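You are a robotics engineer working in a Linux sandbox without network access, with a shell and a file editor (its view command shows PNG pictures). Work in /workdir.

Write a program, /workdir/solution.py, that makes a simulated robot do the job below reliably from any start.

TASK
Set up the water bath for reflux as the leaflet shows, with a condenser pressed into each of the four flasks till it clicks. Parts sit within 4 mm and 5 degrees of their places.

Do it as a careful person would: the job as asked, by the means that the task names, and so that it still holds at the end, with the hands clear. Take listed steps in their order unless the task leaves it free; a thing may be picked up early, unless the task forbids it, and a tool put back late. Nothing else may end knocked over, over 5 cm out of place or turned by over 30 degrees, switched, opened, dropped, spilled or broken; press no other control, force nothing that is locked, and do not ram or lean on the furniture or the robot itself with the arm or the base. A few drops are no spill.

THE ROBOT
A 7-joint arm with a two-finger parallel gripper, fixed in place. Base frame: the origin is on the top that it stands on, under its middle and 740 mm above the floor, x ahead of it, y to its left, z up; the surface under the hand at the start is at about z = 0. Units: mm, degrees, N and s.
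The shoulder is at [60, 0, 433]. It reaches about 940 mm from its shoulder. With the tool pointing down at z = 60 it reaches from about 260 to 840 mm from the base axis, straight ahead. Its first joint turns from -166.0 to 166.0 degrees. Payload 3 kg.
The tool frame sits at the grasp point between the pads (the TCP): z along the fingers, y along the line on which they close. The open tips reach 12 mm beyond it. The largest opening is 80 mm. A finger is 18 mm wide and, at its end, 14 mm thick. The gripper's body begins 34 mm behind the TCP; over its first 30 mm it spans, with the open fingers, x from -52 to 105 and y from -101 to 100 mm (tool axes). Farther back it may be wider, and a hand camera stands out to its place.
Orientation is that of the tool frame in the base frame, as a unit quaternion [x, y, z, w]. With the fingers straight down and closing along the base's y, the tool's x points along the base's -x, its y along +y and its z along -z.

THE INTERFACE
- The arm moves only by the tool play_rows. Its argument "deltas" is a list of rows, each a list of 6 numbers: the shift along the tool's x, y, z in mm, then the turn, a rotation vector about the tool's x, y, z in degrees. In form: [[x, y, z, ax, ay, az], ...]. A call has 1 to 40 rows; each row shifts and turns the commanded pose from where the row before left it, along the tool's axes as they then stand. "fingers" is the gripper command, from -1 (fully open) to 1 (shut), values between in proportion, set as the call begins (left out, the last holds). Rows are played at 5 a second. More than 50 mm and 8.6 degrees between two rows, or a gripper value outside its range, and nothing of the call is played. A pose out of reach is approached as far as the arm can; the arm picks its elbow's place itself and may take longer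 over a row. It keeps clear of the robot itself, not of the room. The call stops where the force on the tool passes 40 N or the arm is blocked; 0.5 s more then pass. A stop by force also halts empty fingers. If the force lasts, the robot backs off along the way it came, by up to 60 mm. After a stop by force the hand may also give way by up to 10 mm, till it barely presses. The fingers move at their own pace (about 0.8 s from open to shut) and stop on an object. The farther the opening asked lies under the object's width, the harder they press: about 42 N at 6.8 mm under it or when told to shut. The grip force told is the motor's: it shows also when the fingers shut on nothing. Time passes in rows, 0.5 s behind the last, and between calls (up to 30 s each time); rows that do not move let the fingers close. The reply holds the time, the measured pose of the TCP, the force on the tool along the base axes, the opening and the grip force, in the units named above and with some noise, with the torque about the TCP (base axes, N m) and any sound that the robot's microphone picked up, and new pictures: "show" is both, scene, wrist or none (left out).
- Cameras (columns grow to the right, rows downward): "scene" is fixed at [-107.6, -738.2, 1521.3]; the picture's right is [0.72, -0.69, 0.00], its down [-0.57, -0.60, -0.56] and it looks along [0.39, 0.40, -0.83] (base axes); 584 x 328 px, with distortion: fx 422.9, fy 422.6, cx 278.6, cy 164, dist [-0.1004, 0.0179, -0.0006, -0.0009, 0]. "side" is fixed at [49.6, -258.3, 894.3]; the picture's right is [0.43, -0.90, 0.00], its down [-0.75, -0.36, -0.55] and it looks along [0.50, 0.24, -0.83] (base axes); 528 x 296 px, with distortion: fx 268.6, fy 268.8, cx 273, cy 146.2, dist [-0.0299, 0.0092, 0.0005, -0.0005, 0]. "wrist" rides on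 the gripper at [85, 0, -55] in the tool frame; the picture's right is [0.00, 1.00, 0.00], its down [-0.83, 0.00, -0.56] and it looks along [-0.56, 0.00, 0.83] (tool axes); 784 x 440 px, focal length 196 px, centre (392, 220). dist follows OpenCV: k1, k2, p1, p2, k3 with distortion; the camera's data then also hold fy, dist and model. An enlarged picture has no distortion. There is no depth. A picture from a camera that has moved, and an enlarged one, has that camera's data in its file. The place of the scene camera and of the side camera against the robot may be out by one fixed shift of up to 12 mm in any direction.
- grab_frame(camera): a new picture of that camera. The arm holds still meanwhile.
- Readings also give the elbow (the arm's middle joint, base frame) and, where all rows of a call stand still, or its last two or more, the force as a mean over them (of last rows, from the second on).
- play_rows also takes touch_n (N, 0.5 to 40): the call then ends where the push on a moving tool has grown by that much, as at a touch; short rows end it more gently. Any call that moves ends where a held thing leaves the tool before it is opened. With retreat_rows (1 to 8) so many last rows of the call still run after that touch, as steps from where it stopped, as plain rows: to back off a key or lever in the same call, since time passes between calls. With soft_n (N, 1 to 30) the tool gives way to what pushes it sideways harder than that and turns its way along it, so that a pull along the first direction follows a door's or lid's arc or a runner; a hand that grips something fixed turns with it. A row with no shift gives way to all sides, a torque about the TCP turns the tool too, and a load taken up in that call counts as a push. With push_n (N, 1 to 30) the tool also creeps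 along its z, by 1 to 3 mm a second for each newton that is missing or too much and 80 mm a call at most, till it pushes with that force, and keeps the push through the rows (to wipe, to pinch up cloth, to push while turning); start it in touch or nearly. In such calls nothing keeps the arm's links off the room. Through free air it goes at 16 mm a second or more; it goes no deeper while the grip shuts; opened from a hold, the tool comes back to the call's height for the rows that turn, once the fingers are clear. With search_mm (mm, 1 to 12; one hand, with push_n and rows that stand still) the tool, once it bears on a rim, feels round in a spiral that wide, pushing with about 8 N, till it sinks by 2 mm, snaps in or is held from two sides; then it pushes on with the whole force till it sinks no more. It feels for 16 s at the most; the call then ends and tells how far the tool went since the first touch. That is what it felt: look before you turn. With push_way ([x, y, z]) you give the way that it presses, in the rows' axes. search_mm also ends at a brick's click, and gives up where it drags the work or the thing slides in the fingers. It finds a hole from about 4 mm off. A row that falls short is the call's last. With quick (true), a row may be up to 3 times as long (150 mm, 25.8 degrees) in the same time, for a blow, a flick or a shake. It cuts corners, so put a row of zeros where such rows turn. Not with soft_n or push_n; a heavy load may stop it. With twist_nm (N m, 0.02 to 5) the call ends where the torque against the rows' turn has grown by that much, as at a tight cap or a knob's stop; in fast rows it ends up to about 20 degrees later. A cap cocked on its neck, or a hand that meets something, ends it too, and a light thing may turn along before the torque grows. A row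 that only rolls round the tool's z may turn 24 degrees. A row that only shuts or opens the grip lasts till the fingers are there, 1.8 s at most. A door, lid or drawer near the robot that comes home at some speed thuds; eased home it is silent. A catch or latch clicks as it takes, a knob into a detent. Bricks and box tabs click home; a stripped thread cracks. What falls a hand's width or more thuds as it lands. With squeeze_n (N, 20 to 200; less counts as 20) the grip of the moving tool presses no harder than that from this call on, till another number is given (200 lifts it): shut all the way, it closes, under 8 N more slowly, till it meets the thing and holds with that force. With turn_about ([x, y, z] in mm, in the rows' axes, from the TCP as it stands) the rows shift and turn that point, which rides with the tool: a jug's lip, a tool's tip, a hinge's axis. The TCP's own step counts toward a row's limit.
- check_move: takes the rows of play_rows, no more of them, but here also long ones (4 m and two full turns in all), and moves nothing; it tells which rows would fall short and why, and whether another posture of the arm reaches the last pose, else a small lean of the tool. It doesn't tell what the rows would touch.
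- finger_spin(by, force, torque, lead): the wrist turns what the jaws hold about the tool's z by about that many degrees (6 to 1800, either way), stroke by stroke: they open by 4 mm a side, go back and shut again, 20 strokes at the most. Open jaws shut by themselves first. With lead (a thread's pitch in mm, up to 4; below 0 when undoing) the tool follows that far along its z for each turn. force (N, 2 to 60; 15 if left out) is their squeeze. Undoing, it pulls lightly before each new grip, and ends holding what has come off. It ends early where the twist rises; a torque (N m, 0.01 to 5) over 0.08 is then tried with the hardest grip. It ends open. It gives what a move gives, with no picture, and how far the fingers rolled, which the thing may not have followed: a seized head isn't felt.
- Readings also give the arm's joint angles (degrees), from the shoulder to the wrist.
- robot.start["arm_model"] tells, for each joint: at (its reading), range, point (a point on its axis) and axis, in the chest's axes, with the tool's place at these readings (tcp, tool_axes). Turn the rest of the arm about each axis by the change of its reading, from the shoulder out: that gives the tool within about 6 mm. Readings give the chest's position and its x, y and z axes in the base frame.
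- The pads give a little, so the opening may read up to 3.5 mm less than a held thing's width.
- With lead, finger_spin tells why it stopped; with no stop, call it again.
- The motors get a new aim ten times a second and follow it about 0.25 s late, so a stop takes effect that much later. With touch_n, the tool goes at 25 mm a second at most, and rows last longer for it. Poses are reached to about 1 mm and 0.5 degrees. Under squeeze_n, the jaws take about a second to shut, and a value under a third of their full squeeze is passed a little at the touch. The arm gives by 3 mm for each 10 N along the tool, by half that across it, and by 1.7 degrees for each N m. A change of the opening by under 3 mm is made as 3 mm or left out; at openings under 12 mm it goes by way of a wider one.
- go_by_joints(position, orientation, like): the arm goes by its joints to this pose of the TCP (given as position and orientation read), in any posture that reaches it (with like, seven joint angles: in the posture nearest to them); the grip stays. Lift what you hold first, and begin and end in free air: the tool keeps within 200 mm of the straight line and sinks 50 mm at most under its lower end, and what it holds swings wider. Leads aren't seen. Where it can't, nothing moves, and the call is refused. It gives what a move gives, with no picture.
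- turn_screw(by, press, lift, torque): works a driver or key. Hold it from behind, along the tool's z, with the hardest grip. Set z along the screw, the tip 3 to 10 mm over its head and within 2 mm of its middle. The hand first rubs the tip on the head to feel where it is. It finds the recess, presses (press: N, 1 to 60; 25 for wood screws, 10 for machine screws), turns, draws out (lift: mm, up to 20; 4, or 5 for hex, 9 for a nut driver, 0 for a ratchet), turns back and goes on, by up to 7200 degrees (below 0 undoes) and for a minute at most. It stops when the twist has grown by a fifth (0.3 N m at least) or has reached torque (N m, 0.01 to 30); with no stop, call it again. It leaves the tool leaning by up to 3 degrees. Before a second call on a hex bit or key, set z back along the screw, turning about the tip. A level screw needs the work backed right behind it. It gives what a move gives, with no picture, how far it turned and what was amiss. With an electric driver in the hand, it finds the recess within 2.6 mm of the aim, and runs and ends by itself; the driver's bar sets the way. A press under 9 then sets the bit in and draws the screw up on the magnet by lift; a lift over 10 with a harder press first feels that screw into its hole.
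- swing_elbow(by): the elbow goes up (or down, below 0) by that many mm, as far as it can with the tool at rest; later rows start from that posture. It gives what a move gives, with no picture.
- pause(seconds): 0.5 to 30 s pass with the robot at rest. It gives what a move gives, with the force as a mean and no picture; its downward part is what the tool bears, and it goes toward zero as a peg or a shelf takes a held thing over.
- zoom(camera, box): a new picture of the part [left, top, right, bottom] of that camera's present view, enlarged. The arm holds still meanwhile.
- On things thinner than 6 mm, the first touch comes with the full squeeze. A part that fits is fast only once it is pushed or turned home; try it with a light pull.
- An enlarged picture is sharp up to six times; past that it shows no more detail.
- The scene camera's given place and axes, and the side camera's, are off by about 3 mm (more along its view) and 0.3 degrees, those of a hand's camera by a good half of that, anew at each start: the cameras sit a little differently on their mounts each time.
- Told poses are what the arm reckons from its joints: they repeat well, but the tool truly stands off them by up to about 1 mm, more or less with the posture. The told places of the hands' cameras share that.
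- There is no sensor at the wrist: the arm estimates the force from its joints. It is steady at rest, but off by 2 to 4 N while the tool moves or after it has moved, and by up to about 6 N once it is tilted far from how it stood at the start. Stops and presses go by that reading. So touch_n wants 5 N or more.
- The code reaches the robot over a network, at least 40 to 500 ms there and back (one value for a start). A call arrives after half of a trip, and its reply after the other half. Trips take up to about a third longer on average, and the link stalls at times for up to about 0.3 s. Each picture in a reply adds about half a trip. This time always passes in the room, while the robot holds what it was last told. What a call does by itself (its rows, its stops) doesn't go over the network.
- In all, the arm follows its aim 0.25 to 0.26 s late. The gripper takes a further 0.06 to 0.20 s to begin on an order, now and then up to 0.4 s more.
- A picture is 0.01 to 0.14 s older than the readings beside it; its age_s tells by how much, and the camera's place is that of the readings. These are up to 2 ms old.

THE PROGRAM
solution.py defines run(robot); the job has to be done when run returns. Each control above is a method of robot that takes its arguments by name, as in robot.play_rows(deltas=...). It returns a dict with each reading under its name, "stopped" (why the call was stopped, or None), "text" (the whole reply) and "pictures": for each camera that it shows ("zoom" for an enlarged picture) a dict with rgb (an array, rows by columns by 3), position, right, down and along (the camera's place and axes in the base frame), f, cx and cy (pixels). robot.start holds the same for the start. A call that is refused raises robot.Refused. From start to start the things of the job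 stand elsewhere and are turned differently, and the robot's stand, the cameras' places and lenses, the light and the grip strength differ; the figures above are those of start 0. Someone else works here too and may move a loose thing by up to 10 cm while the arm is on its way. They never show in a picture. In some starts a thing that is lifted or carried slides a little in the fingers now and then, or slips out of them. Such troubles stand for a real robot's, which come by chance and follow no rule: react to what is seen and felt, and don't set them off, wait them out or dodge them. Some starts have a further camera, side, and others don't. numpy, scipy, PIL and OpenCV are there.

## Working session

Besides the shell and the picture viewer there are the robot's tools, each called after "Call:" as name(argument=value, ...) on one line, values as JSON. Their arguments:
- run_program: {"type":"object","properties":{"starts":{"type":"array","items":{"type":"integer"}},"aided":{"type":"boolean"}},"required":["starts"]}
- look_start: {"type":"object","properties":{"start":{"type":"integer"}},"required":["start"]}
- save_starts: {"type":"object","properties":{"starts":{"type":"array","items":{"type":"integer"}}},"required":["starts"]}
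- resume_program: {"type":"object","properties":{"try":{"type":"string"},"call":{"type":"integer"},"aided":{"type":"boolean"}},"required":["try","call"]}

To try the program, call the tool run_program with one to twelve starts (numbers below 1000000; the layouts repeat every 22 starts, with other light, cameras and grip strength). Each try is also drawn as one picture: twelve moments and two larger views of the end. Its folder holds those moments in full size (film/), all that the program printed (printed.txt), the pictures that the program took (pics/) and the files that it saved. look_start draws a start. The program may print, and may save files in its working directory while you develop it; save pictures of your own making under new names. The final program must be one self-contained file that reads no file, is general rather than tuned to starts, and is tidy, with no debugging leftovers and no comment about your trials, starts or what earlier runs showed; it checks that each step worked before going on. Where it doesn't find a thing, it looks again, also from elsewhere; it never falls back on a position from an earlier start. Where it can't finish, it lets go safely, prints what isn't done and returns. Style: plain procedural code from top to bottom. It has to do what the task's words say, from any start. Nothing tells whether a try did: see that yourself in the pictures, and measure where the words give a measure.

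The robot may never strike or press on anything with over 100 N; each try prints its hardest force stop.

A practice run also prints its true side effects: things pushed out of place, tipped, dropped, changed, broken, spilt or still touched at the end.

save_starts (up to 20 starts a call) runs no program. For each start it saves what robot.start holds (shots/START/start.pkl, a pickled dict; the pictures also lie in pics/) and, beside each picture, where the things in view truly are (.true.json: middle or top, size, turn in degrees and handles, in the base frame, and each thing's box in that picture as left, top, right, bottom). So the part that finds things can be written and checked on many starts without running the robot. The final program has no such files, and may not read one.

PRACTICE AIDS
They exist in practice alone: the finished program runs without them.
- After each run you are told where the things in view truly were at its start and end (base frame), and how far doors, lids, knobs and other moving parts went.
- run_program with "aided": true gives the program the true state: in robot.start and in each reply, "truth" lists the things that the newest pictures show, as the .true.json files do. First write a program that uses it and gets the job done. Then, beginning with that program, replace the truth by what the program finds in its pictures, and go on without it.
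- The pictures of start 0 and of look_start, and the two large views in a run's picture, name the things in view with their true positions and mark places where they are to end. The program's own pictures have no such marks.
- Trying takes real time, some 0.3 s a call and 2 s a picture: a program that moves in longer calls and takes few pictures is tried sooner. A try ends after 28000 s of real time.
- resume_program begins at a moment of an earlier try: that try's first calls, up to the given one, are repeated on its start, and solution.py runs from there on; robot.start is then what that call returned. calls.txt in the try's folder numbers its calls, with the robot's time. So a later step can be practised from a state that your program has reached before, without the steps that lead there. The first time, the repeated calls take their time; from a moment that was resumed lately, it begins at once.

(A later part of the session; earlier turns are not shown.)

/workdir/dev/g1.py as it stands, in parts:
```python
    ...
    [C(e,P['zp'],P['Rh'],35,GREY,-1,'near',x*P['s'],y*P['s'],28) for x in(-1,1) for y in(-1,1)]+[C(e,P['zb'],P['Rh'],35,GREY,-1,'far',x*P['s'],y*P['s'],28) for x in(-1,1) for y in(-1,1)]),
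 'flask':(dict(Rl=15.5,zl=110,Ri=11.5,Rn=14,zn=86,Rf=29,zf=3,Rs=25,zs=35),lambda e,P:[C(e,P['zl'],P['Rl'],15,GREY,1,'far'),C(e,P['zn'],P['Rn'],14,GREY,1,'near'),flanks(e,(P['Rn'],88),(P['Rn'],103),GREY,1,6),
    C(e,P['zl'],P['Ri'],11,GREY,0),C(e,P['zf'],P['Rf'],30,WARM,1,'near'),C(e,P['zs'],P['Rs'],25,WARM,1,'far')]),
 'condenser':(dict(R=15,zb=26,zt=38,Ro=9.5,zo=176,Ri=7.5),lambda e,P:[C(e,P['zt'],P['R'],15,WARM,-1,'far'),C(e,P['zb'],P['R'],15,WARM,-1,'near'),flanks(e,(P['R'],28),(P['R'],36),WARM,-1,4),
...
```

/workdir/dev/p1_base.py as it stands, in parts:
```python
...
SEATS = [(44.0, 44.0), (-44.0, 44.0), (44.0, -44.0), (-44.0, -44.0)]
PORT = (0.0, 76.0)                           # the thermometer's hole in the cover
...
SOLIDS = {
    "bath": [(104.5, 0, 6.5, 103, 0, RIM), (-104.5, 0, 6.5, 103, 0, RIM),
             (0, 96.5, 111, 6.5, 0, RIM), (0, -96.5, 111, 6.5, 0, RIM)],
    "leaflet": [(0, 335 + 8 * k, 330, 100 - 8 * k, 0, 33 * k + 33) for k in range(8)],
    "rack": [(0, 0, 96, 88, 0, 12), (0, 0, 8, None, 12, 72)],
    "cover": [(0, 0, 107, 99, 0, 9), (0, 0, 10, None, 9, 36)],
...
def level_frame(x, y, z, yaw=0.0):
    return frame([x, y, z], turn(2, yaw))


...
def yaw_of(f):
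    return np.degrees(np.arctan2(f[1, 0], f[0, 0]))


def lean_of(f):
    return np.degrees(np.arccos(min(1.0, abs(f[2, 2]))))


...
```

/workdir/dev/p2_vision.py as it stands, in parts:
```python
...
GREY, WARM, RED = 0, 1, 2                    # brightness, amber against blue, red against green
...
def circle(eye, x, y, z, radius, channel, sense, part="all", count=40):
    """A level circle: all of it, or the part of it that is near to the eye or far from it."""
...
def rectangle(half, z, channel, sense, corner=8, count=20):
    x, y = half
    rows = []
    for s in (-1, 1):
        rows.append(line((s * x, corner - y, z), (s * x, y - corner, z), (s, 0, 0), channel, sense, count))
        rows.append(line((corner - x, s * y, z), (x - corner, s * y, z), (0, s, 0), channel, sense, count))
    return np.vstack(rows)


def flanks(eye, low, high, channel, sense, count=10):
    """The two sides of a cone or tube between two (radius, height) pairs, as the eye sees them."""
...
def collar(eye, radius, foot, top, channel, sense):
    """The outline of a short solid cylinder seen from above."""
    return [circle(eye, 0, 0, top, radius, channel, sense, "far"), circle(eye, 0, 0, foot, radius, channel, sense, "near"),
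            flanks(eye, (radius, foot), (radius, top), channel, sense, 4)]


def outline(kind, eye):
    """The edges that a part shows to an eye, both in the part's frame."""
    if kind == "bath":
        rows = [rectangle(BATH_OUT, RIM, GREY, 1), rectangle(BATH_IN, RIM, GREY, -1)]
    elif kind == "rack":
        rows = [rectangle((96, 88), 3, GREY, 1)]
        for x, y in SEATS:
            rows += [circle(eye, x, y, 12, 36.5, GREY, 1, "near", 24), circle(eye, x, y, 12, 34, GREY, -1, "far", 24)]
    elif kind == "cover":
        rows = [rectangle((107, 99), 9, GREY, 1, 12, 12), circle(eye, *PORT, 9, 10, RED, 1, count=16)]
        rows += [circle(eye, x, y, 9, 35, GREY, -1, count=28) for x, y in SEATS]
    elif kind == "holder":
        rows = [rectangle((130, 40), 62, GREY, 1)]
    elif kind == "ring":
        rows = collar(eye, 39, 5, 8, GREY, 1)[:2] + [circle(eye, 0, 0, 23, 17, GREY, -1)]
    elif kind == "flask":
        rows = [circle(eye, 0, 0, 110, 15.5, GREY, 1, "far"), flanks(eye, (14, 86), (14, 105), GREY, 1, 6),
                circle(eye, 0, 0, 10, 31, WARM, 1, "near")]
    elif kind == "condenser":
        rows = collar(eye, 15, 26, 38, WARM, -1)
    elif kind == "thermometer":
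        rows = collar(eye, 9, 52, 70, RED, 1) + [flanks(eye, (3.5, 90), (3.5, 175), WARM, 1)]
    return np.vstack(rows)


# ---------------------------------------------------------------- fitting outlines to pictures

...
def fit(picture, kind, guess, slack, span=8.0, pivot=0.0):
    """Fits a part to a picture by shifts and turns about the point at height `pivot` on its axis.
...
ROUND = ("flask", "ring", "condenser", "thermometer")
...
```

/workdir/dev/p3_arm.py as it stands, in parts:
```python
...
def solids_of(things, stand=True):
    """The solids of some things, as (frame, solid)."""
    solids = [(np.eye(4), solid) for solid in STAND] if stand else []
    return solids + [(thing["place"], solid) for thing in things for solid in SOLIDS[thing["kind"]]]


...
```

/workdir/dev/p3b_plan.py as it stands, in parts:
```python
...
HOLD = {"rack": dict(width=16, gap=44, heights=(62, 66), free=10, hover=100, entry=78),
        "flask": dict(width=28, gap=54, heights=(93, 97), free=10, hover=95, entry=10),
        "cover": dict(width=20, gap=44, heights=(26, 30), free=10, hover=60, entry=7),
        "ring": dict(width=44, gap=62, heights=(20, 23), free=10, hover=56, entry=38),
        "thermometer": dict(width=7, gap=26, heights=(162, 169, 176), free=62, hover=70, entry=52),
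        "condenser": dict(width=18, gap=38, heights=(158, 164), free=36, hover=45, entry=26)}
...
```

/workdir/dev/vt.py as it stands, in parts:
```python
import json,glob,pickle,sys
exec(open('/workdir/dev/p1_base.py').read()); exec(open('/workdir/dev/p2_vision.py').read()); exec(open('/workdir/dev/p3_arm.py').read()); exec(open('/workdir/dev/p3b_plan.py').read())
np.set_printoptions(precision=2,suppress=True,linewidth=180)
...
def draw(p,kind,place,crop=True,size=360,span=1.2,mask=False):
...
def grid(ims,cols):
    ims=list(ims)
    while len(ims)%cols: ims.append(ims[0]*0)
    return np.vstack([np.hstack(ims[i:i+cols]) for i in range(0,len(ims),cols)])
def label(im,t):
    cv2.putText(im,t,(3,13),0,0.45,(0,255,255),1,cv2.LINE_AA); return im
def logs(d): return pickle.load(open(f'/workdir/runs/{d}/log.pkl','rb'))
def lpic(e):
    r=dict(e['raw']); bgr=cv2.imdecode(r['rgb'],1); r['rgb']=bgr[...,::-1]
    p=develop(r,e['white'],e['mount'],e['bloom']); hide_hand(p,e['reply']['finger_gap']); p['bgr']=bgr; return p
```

View /workdir/v/z.png

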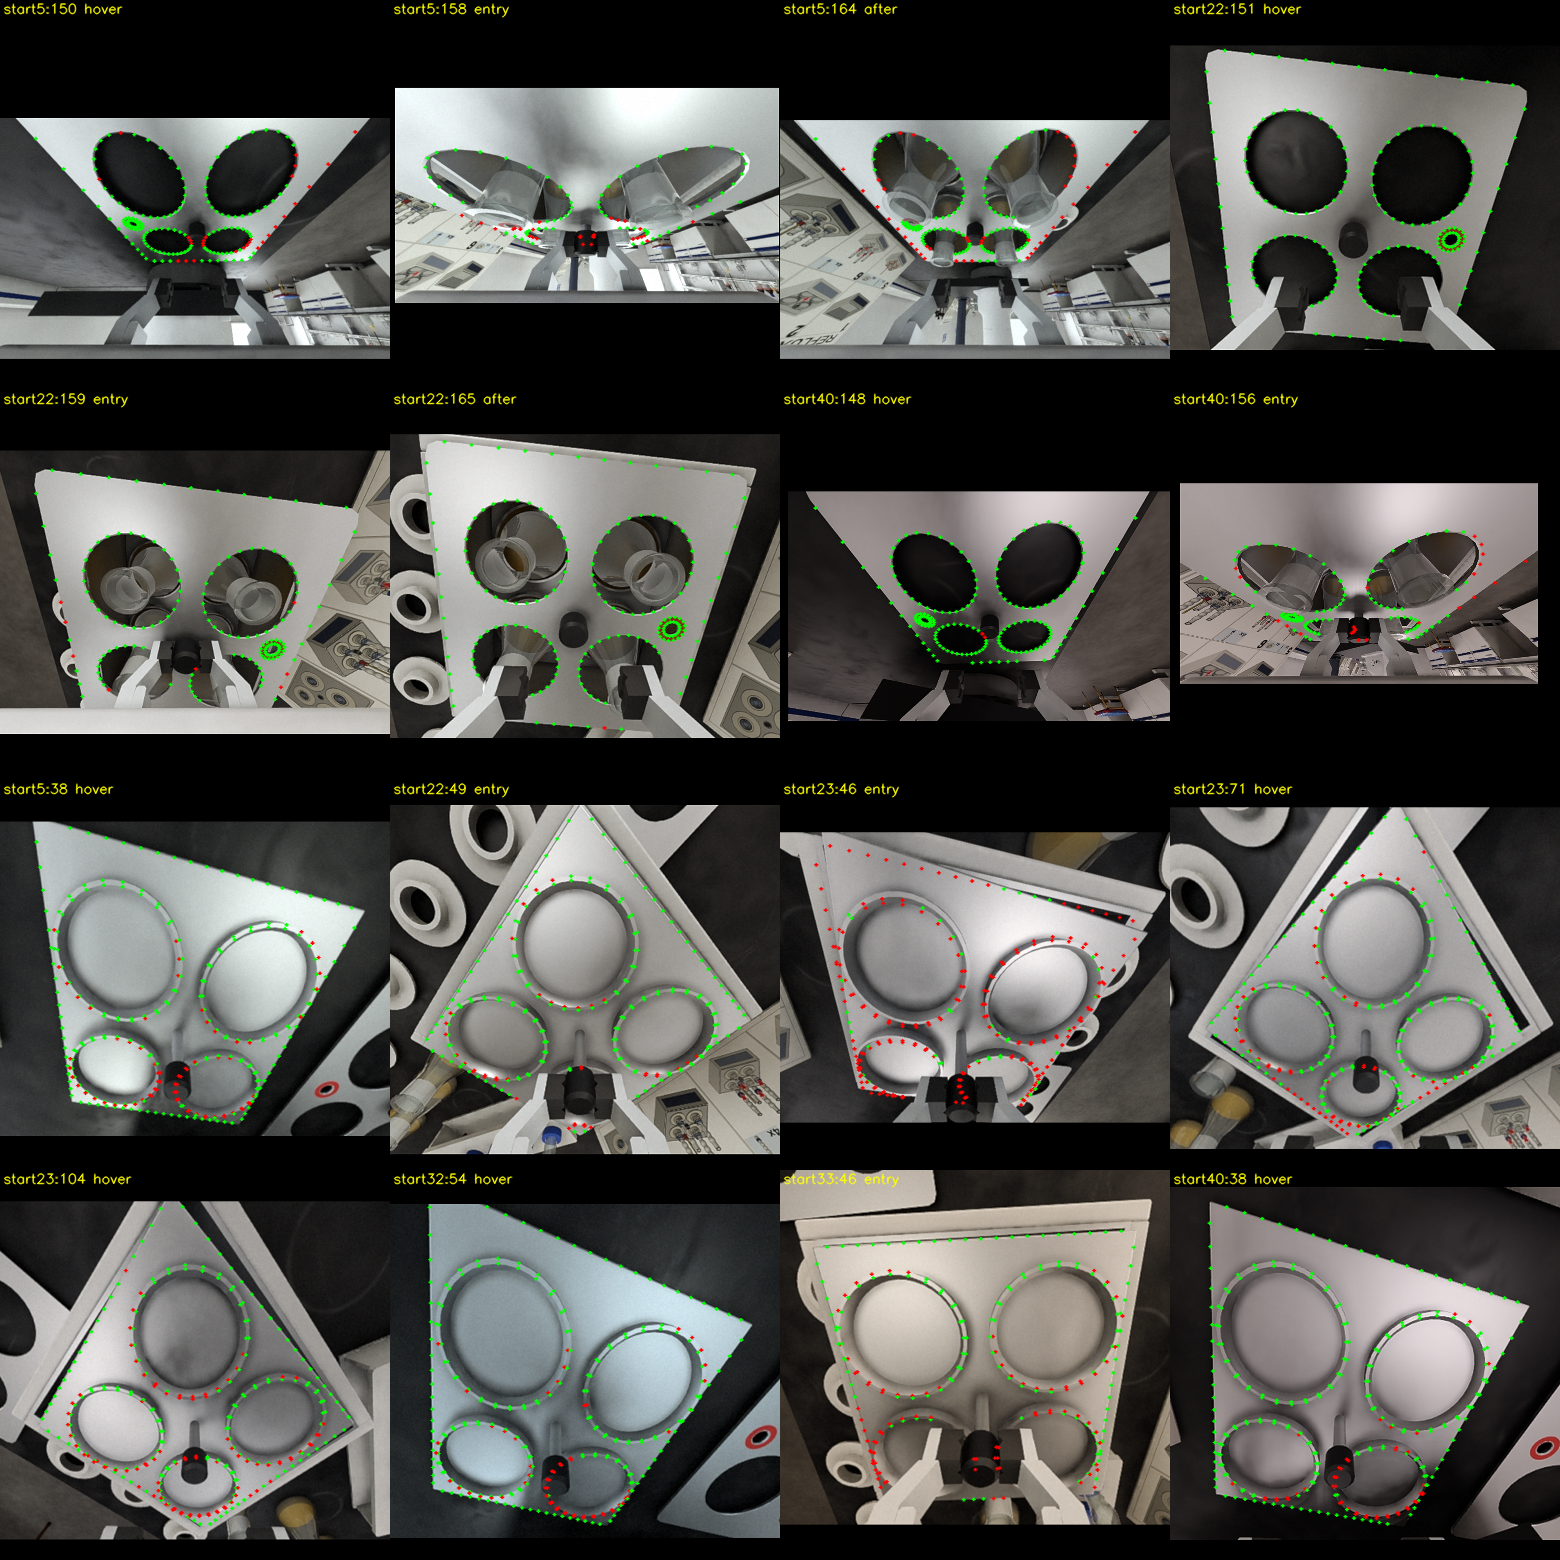

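```bash
cd /workdir; python3 dev/g1.py flask '!dz' zf=8 Rf=30; cp v/z.png v/z1.png; python3 dev/g1.py condenser '!dz' '!zo'; cp v/z.png v/z2.png; python3 dev/g1.py thermometer '!dz';  python3 -c "
import cv2,numpy as np; cv2.imwrite('v/z.png',np.vstack([cv2.imread('v/z1.png'),cv2.imread('v/z2.png'),cv2.imread('v/z.png')[:390]]))"
```

```text
flask 42 {'Rl': 15.25, 'zl': 109.54, 'Ri': 11.52, 'Rn': 13.88, 'zn': 84.05, 'Rf': 29.24, 'zf': 7.69, 'Rs': 24.52, 'zs': 34.85, 'dz': 0.0}
hover 15 agree by group [0.82, 0.95, 0.96, 0.81, 0.49, 0.06]
   shift in tool-yaw frame [-0.03  0.32  0.16] sd [0.44 0.39 0.  ]
entry 12 agree by group [0.5, 0.68, 0.8, 0.03, 0.04]
   shift in tool-yaw frame [-0.11 -0.15 -0.13] sd [0.25 0.21 0.  ]
after 15 agree by group [0.85, 0.9, 0.86, 0.92, 0.01, 0.01]
   shift in tool-yaw frame [-0.44  0.29  0.15] sd [0.95 0.67 0.  ]
condenser 10 {'R': 14.48, 'zb': 27.64, 'zt': 39.78, 'Ro': 9.74, 'zo': 176.0, 'Ri': 7.76, 'dz': 0.0}
hover 4 agree by group [0.71, 0.97, 1.0, 0.82, 0.75]
   shift in tool-yaw frame [-0.08 -0.82 -0.56] sd [0.74 0.61 0.  ]
entry 2 agree by group [0.93, 1.0, 1.0]
   shift in tool-yaw frame [ 0.16 -1.14 -0.78] sd [0.02 0.44 0.  ]
after 4 agree by group [0.72, 1.0, 1.0, 0.79, 0.76]
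   shift in tool-yaw frame [ 0.35 -0.6  -0.41] sd [0.91 0.41 0.  ]
thermometer 6 {'R': 8.8, 'zb': 51.44, 'zt': 69.25, 'Rs': 3.44, 'dz': 0.0}
hover 2 agree by group [0.77, 1.0, 1.0, 1.0]
   shift in tool-yaw frame [0.01 0.11 0.12] sd [0.02 0.01 0.  ]
entry 2 agree by group [0.76, 1.0, 1.0, 1.0]
   shift in tool-yaw frame [-0.44 -0.27 -0.32] sd [0.1  0.26 0.  ]
after 2 agree by group [0.69, 0.4, 0.56, 1.0]
   shift in tool-yaw frame [-0.   -0.82 -0.9 ] sd [0.38 0.62 0.  ]
```

View /workdir/v/z.png

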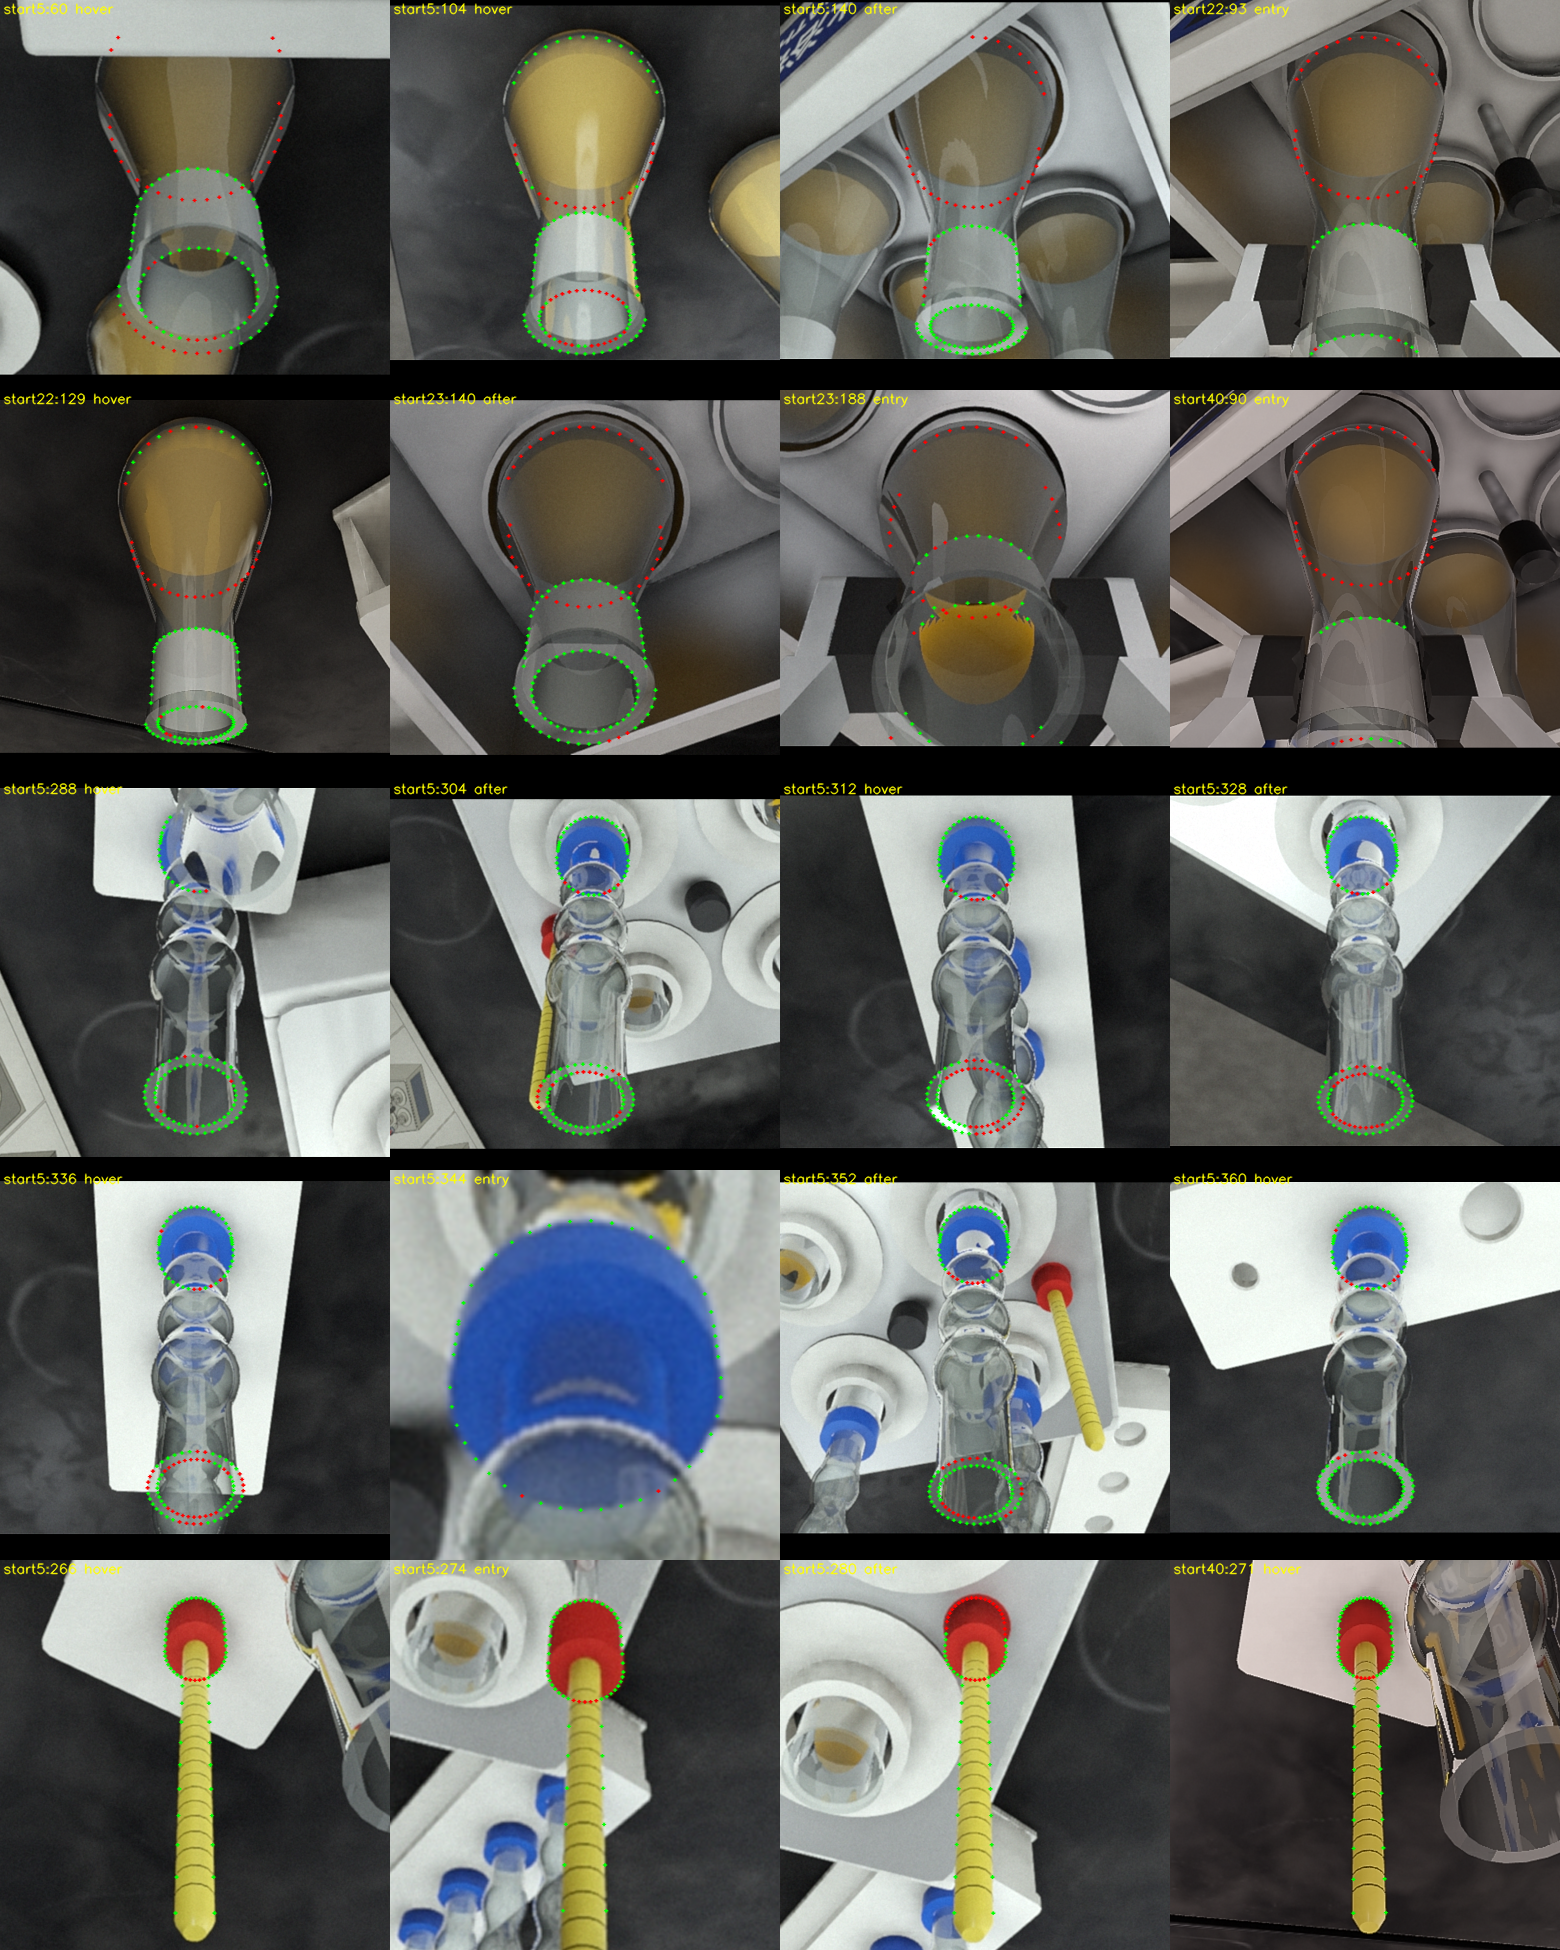

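```bash
cd /workdir; sed -i "s/C(e,P\['zf'\],P\['Rf'\],30,WARM,1,'near'),C(e,P\['zs'\],P\['Rs'\],25,WARM,1,'far')/C(e,P['zs'],P['Rs'],25,WARM,1,'near'),C(e,P['zs'],P['Rs'],25,WARM,1,'far'),C(e,P['zf'],P['Rf'],30,GREY,0,'near'),C(e,P['zu'],P['Rl'],15,GREY,0,'near')/; s/Rs=25,zs=35/Rs=25,zs=35,zu=107/" dev/g1.py; python3 dev/g1.py flask '!dz' zf=3 Rf=32 zs=25 Rs=25.5 zn=84 Rl=15.3; python3 -c "
import cv2; im=cv2.imread('v/z.png'); cv2.imwrite('v/z.png',im)"
```

```text
flask 42 {'Rl': 15.22, 'zl': 109.54, 'Ri': 11.54, 'Rn': 13.91, 'zn': 83.99, 'Rf': 30.49, 'zf': 4.13, 'Rs': 24.64, 'zs': 22.32, 'zu': 106.45, 'dz': 0.0}
hover 15 agree by group [0.82, 0.95, 0.96, 0.8, 0.01, 0.24, 0.8, 0.88]
   shift in tool-yaw frame [-0.03  0.36  0.22] sd [0.4  0.37 0.  ]
entry 12 agree by group [0.5, 0.68, 0.81, 0.03, 0.15, 0.72, 0.69]
   shift in tool-yaw frame [-0.1  -0.24 -0.23] sd [0.33 0.31 0.  ]
after 15 agree by group [0.84, 0.89, 0.88, 0.92, 0.0, 0.15, 0.67, 0.89]
   shift in tool-yaw frame [-0.43  0.31  0.17] sd [0.92 0.66 0.  ]
```

View /workdir/v/z.png

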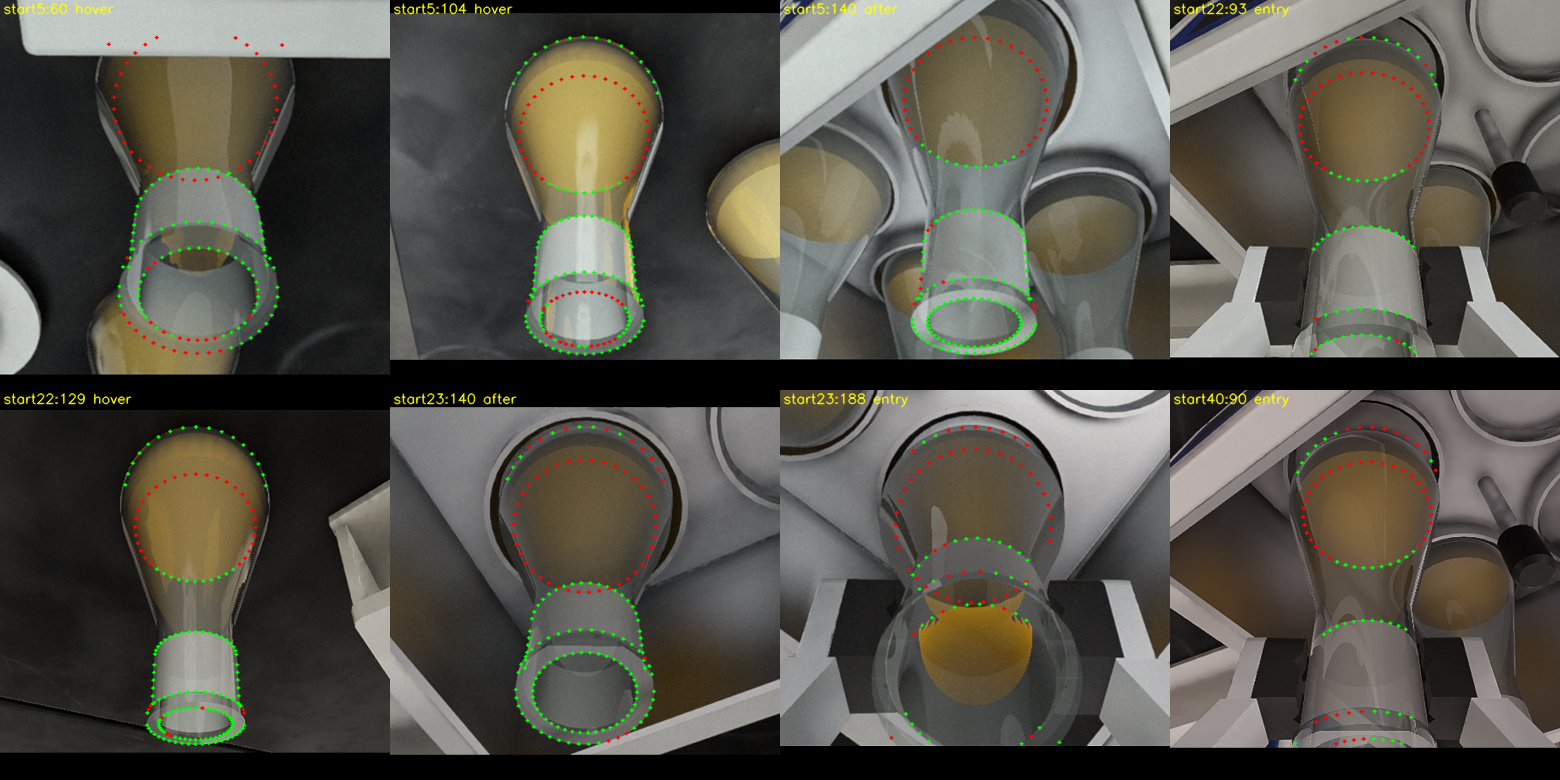

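```bash
cd /workdir; python3 dev/g1.py flask '!dz' zf=4 Rf=30.5 zs=17 Rs=28 zn=84 Rl=15.3
```

```text
flask 42 {'Rl': 15.23, 'zl': 109.46, 'Ri': 11.53, 'Rn': 13.9, 'zn': 83.77, 'Rf': 30.68, 'zf': 4.75, 'Rs': 28.02, 'zs': 17.75, 'zu': 106.33, 'dz': 0.0}
hover 15 agree by group [0.84, 0.95, 0.96, 0.79, 0.34, 0.31, 0.95, 0.88]
   shift in tool-yaw frame [-0.02  0.44  0.35] sd [0.4  0.36 0.  ]
entry 12 agree by group [0.5, 0.84, 0.82, 0.39, 0.3, 0.75, 0.78]
   shift in tool-yaw frame [-0.14 -0.14 -0.22] sd [0.5  0.42 0.  ]
after 15 agree by group [0.89, 0.94, 0.84, 0.9, 0.26, 0.2, 0.79, 0.9]
   shift in tool-yaw frame [-0.44  0.37  0.27] sd [0.9  0.62 0.  ]
```

View /workdir/v/z.png

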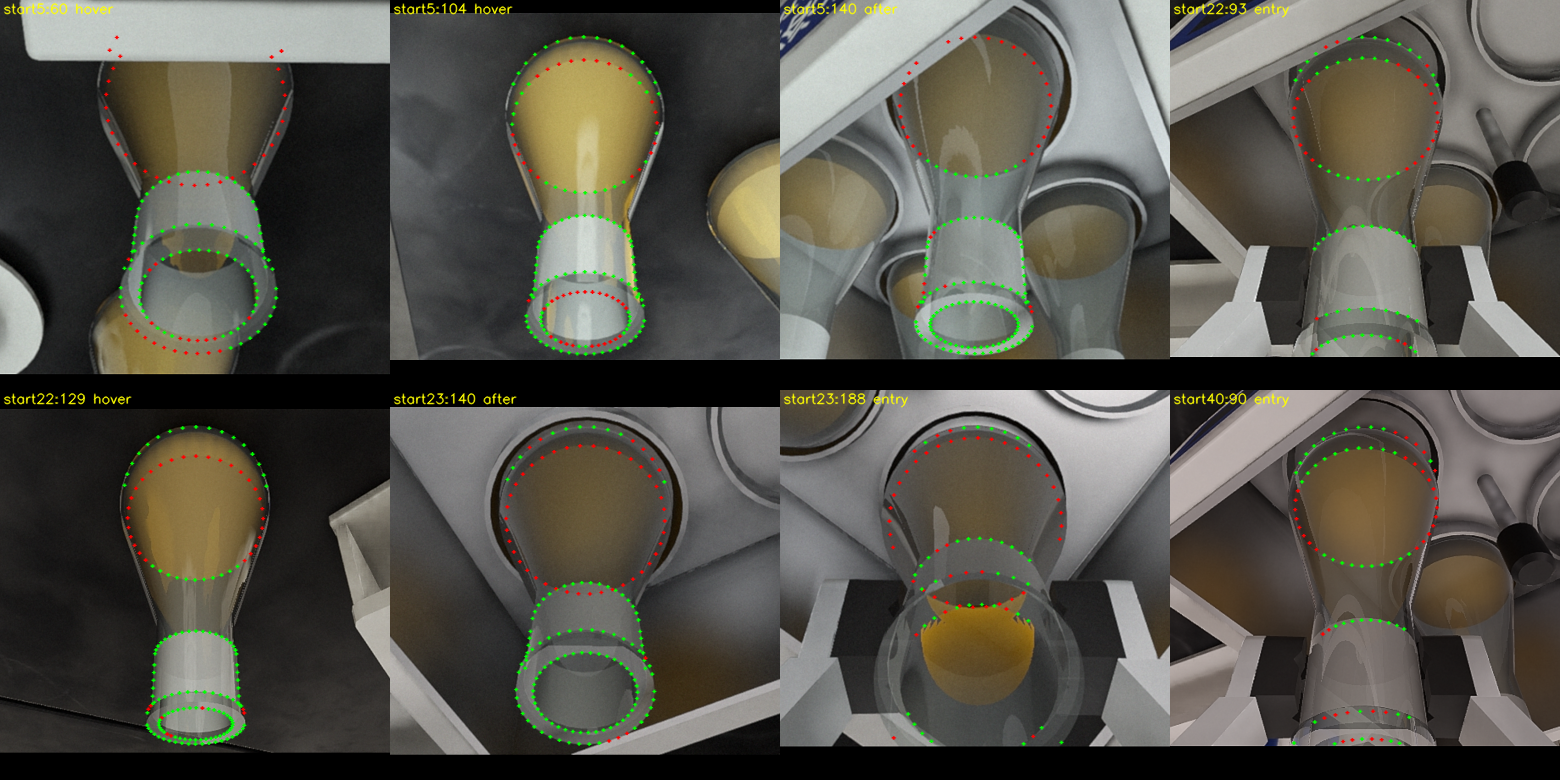

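```bash
cd /workdir; cp -r dev dev_old1; python3 - <<'EOF'
s=open('dev/p2_vision.py').read()
a=s.index('    elif kind == "rack":\n        rows = [rectangle((96'); b=s.index('    return np.vstack(rows)\n\n\n# ---------------------------------------------------------------- fitting')
s=s[:a]+'''    elif kind == "rack":
        rows = [rectangle((95.3, 87.3), 2.3, GREY, 1)]
        for x, y in SEATS:
            rows += [circle(eye, x, y, 12.3, 37.3, GREY, 1, count=20), circle(eye, x, y, 12.3, 35.4, GREY, -1, count=20)]
    elif kind == "cover":
        rows = [rectangle((106.5, 98.7), 8.4, GREY, 1, 12, 12), circle(eye, *PORT, 8.8, 10.1, RED, 1, count=16)]
        rows += [circle(eye, x, y, 8.2, 35.2, GREY, -1, count=28) for x, y in SEATS]
    elif kind == "holder":
        rows = [rectangle((130, 40), 62, GREY, 1)]
    elif kind == "ring":
        rows = [circle(eye, 0, 0, 8.3, 39.5, GREY, 1), circle(eye, 0, 0, 22.1, 21.8, GREY, 1, "near"),
                circle(eye, 0, 0, 22.1, 16.8, GREY, -1)]
    elif kind == "flask":
        rows = [circle(eye, 0, 0, 4.5, 30.6, GREY, 0, "near"), circle(eye, 0, 0, 84, 13.9, GREY, 1, "near"),
                flanks(eye, (13.9, 88), (13.9, 103), GREY, 1, 6), circle(eye, 0, 0, 106.4, 15.2, GREY, 0, "near", 24),
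                circle(eye, 0, 0, 109.5, 15.2, GREY, 0, "far", 24), circle(eye, 0, 0, 109.5, 11.5, GREY, 0, count=24)]
    elif kind == "condenser":
        rows = collar(eye, 14.5, 27.6, 39.8, WARM, -1) + [circle(eye, 0, 0, 176, 9.75, GREY, 1, count=20),
                                                          circle(eye, 0, 0, 176, 7.75, GREY, -1, count=20)]
    elif kind == "thermometer":
        rows = collar(eye, 8.8, 51.5, 69.3, RED, 1) + [flanks(eye, (3.45, 90), (3.45, 175), WARM, 1)]
'''+s[b:]
open('dev/p2_vision.py','w').write(s)
EOF
cat >> dev/vt.py <<'EOF'
NAMES = {'condenser': 'air condenser', 'cover': 'bath cover', 'thermometer': 'bath thermometer', 'ring': 'cover ring', 'rack': 'flask rack', 'flask': 'reflux flask'}
def truths(e): 
    t=e['truth']; return (t['things'] if isinstance(t,dict) else t) or []
def middle(kind,place): return (place@[0,0,SOLIDS[kind][-1][5]/2,1])[:3]
def nearest(e,kind,place):
    c=[t for t in truths(e) if t['name']==NAMES[kind]]
    return min(c,key=lambda t:np.linalg.norm(middle(kind,place)-t['centre'])) if c else None
def others(e): return solids_of([t for t in e['things'] if t['kind']!='leaflet' and not (t['kind']==e['part']['kind'] and np.allclose(t['place'],e['part']['place']))])
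EOF
cat > dev/g2.py <<'EOF'
exec(open('/workdir/dev/vt.py').read())
for d in sorted(glob.glob('/workdir/runs/01[134]_*/log.pkl')):
    r=d.split('/')[-2]; out={}
    for e in logs(r):
        if not(e['raw'] and e['part'] and e['label'] in('hover','hand')): continue
        kind=e['part']['kind']; pl=(e['place'] if e['label']=='hover' else e['part']['place']).copy(); t=nearest(e,kind,pl)
        if np.linalg.norm(middle(kind,pl)-t['centre'])>9: continue
        p=lpic(e); p['solids']=others(e)
        if kind in ROUND: pl=pl@level_frame(0,0,0,e['pose'][3]-yaw_of(pl))
        f,s,sh=fit(p,kind,pl,[3,1,3,1,3,0] if kind in ROUND else [3,3,3,3,3,4],6,HOLD[kind]['heights'][0])
        dz=(middle(kind,f)-middle(kind,pl))[2]
        out.setdefault((kind,e['label']),[]).append('%.1f/%.1f(l%.1f/%d s%.1f)'%(dz,middle(kind,f)[2]-t['centre'][2],lean_of(f),t['tilt'],s))
    print(r)
    for k,v in out.items(): print('  ',k[0][:5],k[1],' '.join(v[:5]))
EOF
python3 dev/g2.py
```

```text
011_start5
   rack hover 0.3/0.3(l0.1/0 s0.8)
   rack hand 0.7/0.7(l0.6/1 s0.7)
   flask hover -0.4/-0.4(l0.8/0 s0.9) -0.0/-0.0(l0.2/0 s0.9) -0.2/-0.2(l0.2/0 s0.9) -0.3/-0.3(l0.2/0 s0.9)
   flask hand -0.7/-0.9(l0.8/1 s1.0) -0.9/-0.9(l0.3/0 s1.0) -1.1/-1.4(l0.7/1 s1.0) -1.3/-1.2(l0.1/0 s0.9)
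   cover hover 0.6/0.6(l0.2/0 s0.9)
   cover hand 0.2/-0.5(l0.3/0 s0.9)
   ring hover 0.3/-0.2(l0.2/0 s1.0) 0.3/-0.2(l0.2/0 s1.0) 0.8/0.3(l0.1/0 s1.0) 0.3/-0.2(l0.3/0 s1.0)
   ring hand -0.2/0.0(l0.3/0 s0.8) -0.1/0.2(l0.3/0 s0.7) 0.2/-0.4(l0.2/0 s0.8) -0.8/-0.6(l0.2/0 s0.7)
013_start5
   therm hover -0.4/-0.9(l0.4/0 s0.9)
   therm hand -0.3/-0.6(l0.3/0 s0.9)
   conde hover -0.0/-0.0(l0.2/0 s0.9) -0.1/-0.1(l0.1/0 s0.8) -0.4/-0.4(l0.1/0 s0.7) -0.1/-0.1(l0.1/0 s0.9)
   conde hand -1.0/-1.3(l0.8/1 s1.0) -0.8/-1.4(l0.8/1 s0.8) -1.3/-0.9(l0.3/0 s0.9) -1.3/-1.1(l0.4/0 s1.0)
014_start22
   rack hover -0.0/-0.0(l0.1/0 s0.9)
   rack hand 0.0/0.2(l0.1/0 s0.8)
   flask hover -0.4/-0.4(l0.2/0 s0.9) 0.2/0.2(l0.1/0 s0.9) 0.3/0.3(l0.1/0 s0.9) 0.3/0.3(l0.1/0 s1.0)
   flask hand -0.3/-1.1(l0.0/0 s0.9) -0.4/-0.6(l0.3/0 s1.0) -0.5/-0.9(l1.6/0 s0.9) -1.6/-1.9(l1.4/0 s0.9)
   cover hover -0.4/-0.4(l0.2/0 s1.0)
   cover hand -0.4/0.1(l0.2/0 s1.0)
   ring hover 0.5/0.0(l0.3/0 s0.9) 0.4/-0.1(l0.3/0 s1.0) -5.0/0.4(l0.5/0 s0.9) -1.8/0.3(l6.6/7 s0.9) -4.9/0.3(l0.2/0 s0.8)
   ring hand -2.5/0.4(l0.2/0 s0.8) -5.6/-0.4(l0.7/0 s0.8) -5.7/0.4(l0.4/0 s0.8) -5.9/-0.4(l0.5/1 s0.7) -5.9/0.4(l0.5/0 s0.8)
014_start23
   rack hover -0.0/-0.0(l0.1/0 s0.8) 0.5/0.1(l0.2/0 s0.7) 0.6/0.0(l0.3/0 s0.7)
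   rack hand 0.2/0.4(l0.1/0 s0.8) -0.0/0.2(l0.1/0 s0.8) 0.1/-0.2(l0.5/0 s0.8) 0.1/0.1(l0.1/0 s0.7) 0.5/-0.3(l0.4/0 s0.7)
   flask hover -0.3/-0.3(l0.6/0 s0.9) 0.3/0.3(l0.0/0 s0.9) 1.1/1.1(l0.3/0 s0.8)
   flask hand -0.9/-0.4(l0.2/0 s0.8) -0.7/-0.6(l0.4/0 s0.9) 0.1/-0.3(l0.6/0 s0.8)
014_start32
   rack hover -0.2/-0.2(l0.2/0 s0.8)
   rack hand -0.5/0.0(l0.3/0 s0.7) -3.5/-3.8(l0.8/13 s0.2) -2.9/-2.8(l2.2/12 s0.2)
014_start33
   rack hover 0.2/0.2(l0.1/0 s0.8)
   rack hand 1.3/1.5(l1.0/0 s0.5)
014_start35
   rack hover 0.1/0.1(l0.1/0 s0.8)
   rack hand 0.2/0.3(l0.2/0 s0.6) -0.9/-2.4(l1.4/16 s0.3)
014_start40
   rack hover -0.6/-0.6(l0.0/0 s0.8)
   rack hand -0.3/-0.7(l0.4/0 s0.8)
   flask hover -0.8/-0.8(l0.1/0 s0.9) -0.6/-0.6(l0.3/0 s0.9) -0.9/-0.9(l0.3/0 s0.9) -1.2/-1.2(l0.3/0 s1.0)
   flask hand -1.1/-1.6(l0.7/1 s0.9) -1.6/-1.5(l1.4/0 s1.0) -1.2/-0.1(l3.5/0 s0.9) -0.7/0.6(l0.9/1 s0.6)
   cover hover -0.9/-0.9(l0.2/0 s1.0)
   cover hand -1.2/-1.2(l0.5/0 s0.9)
   ring hover -0.6/-1.1(l0.1/0 s1.0) -0.5/-1.0(l0.1/0 s1.0) -0.1/-0.6(l0.1/0 s1.0) -0.3/-0.8(l0.1/0 s1.0)
   ring hand -1.3/-1.5(l0.1/0 s0.8) -1.0/-1.3(l0.2/0 s0.7) 1.4/1.8(l0.4/6 s0.6) -0.9/-1.0(l0.3/0 s0.7) -1.4/-0.8(l0.2/0 s0.8)
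   therm hover -0.3/-0.8(l0.3/0 s0.9)
   therm hand -0.4/-0.6(l0.5/0 s0.9)
   conde hover -0.8/-0.8(l1.8/0 s0.3) -0.8/-0.8(l0.3/0 s0.3) -0.4/-0.4(l1.8/0 s0.2) -0.7/-0.7(l1.1/0 s0.3)
```

```bash
cd /workdir; cat > dev/g3.py <<'EOF'
exec(open('/workdir/dev/vt.py').read())
ims=[]
for a in sys.argv[1:]:
    r,n=a.split(':'); e=[e for e in logs(r) if e['raw'] and e['n']==int(n)][0]
    kind=e['part']['kind']; pl=e['part']['place'].copy(); p=lpic(e); p['solids']=others(e)
    f,s,sh=fit(p,kind,pl,[3,1,3,1,3,0] if kind in ROUND else [3,3,3,3,3,4],6,HOLD[kind]['heights'][0])
    ims.append(label(draw(p,kind,f,size=520),a+' lean %.1f s %.2f tilt %d'%(lean_of(f),s,e['pose'][4])))
cv2.imwrite('/workdir/v/z.png',grid(ims,3))
EOF
rm -f v/z.png; python3 dev/g3.py 014_start40:88 014_start40:110 014_start40:132 014_start22:113 014_start22:135 014_start40:198
```

```text
(no output)
```

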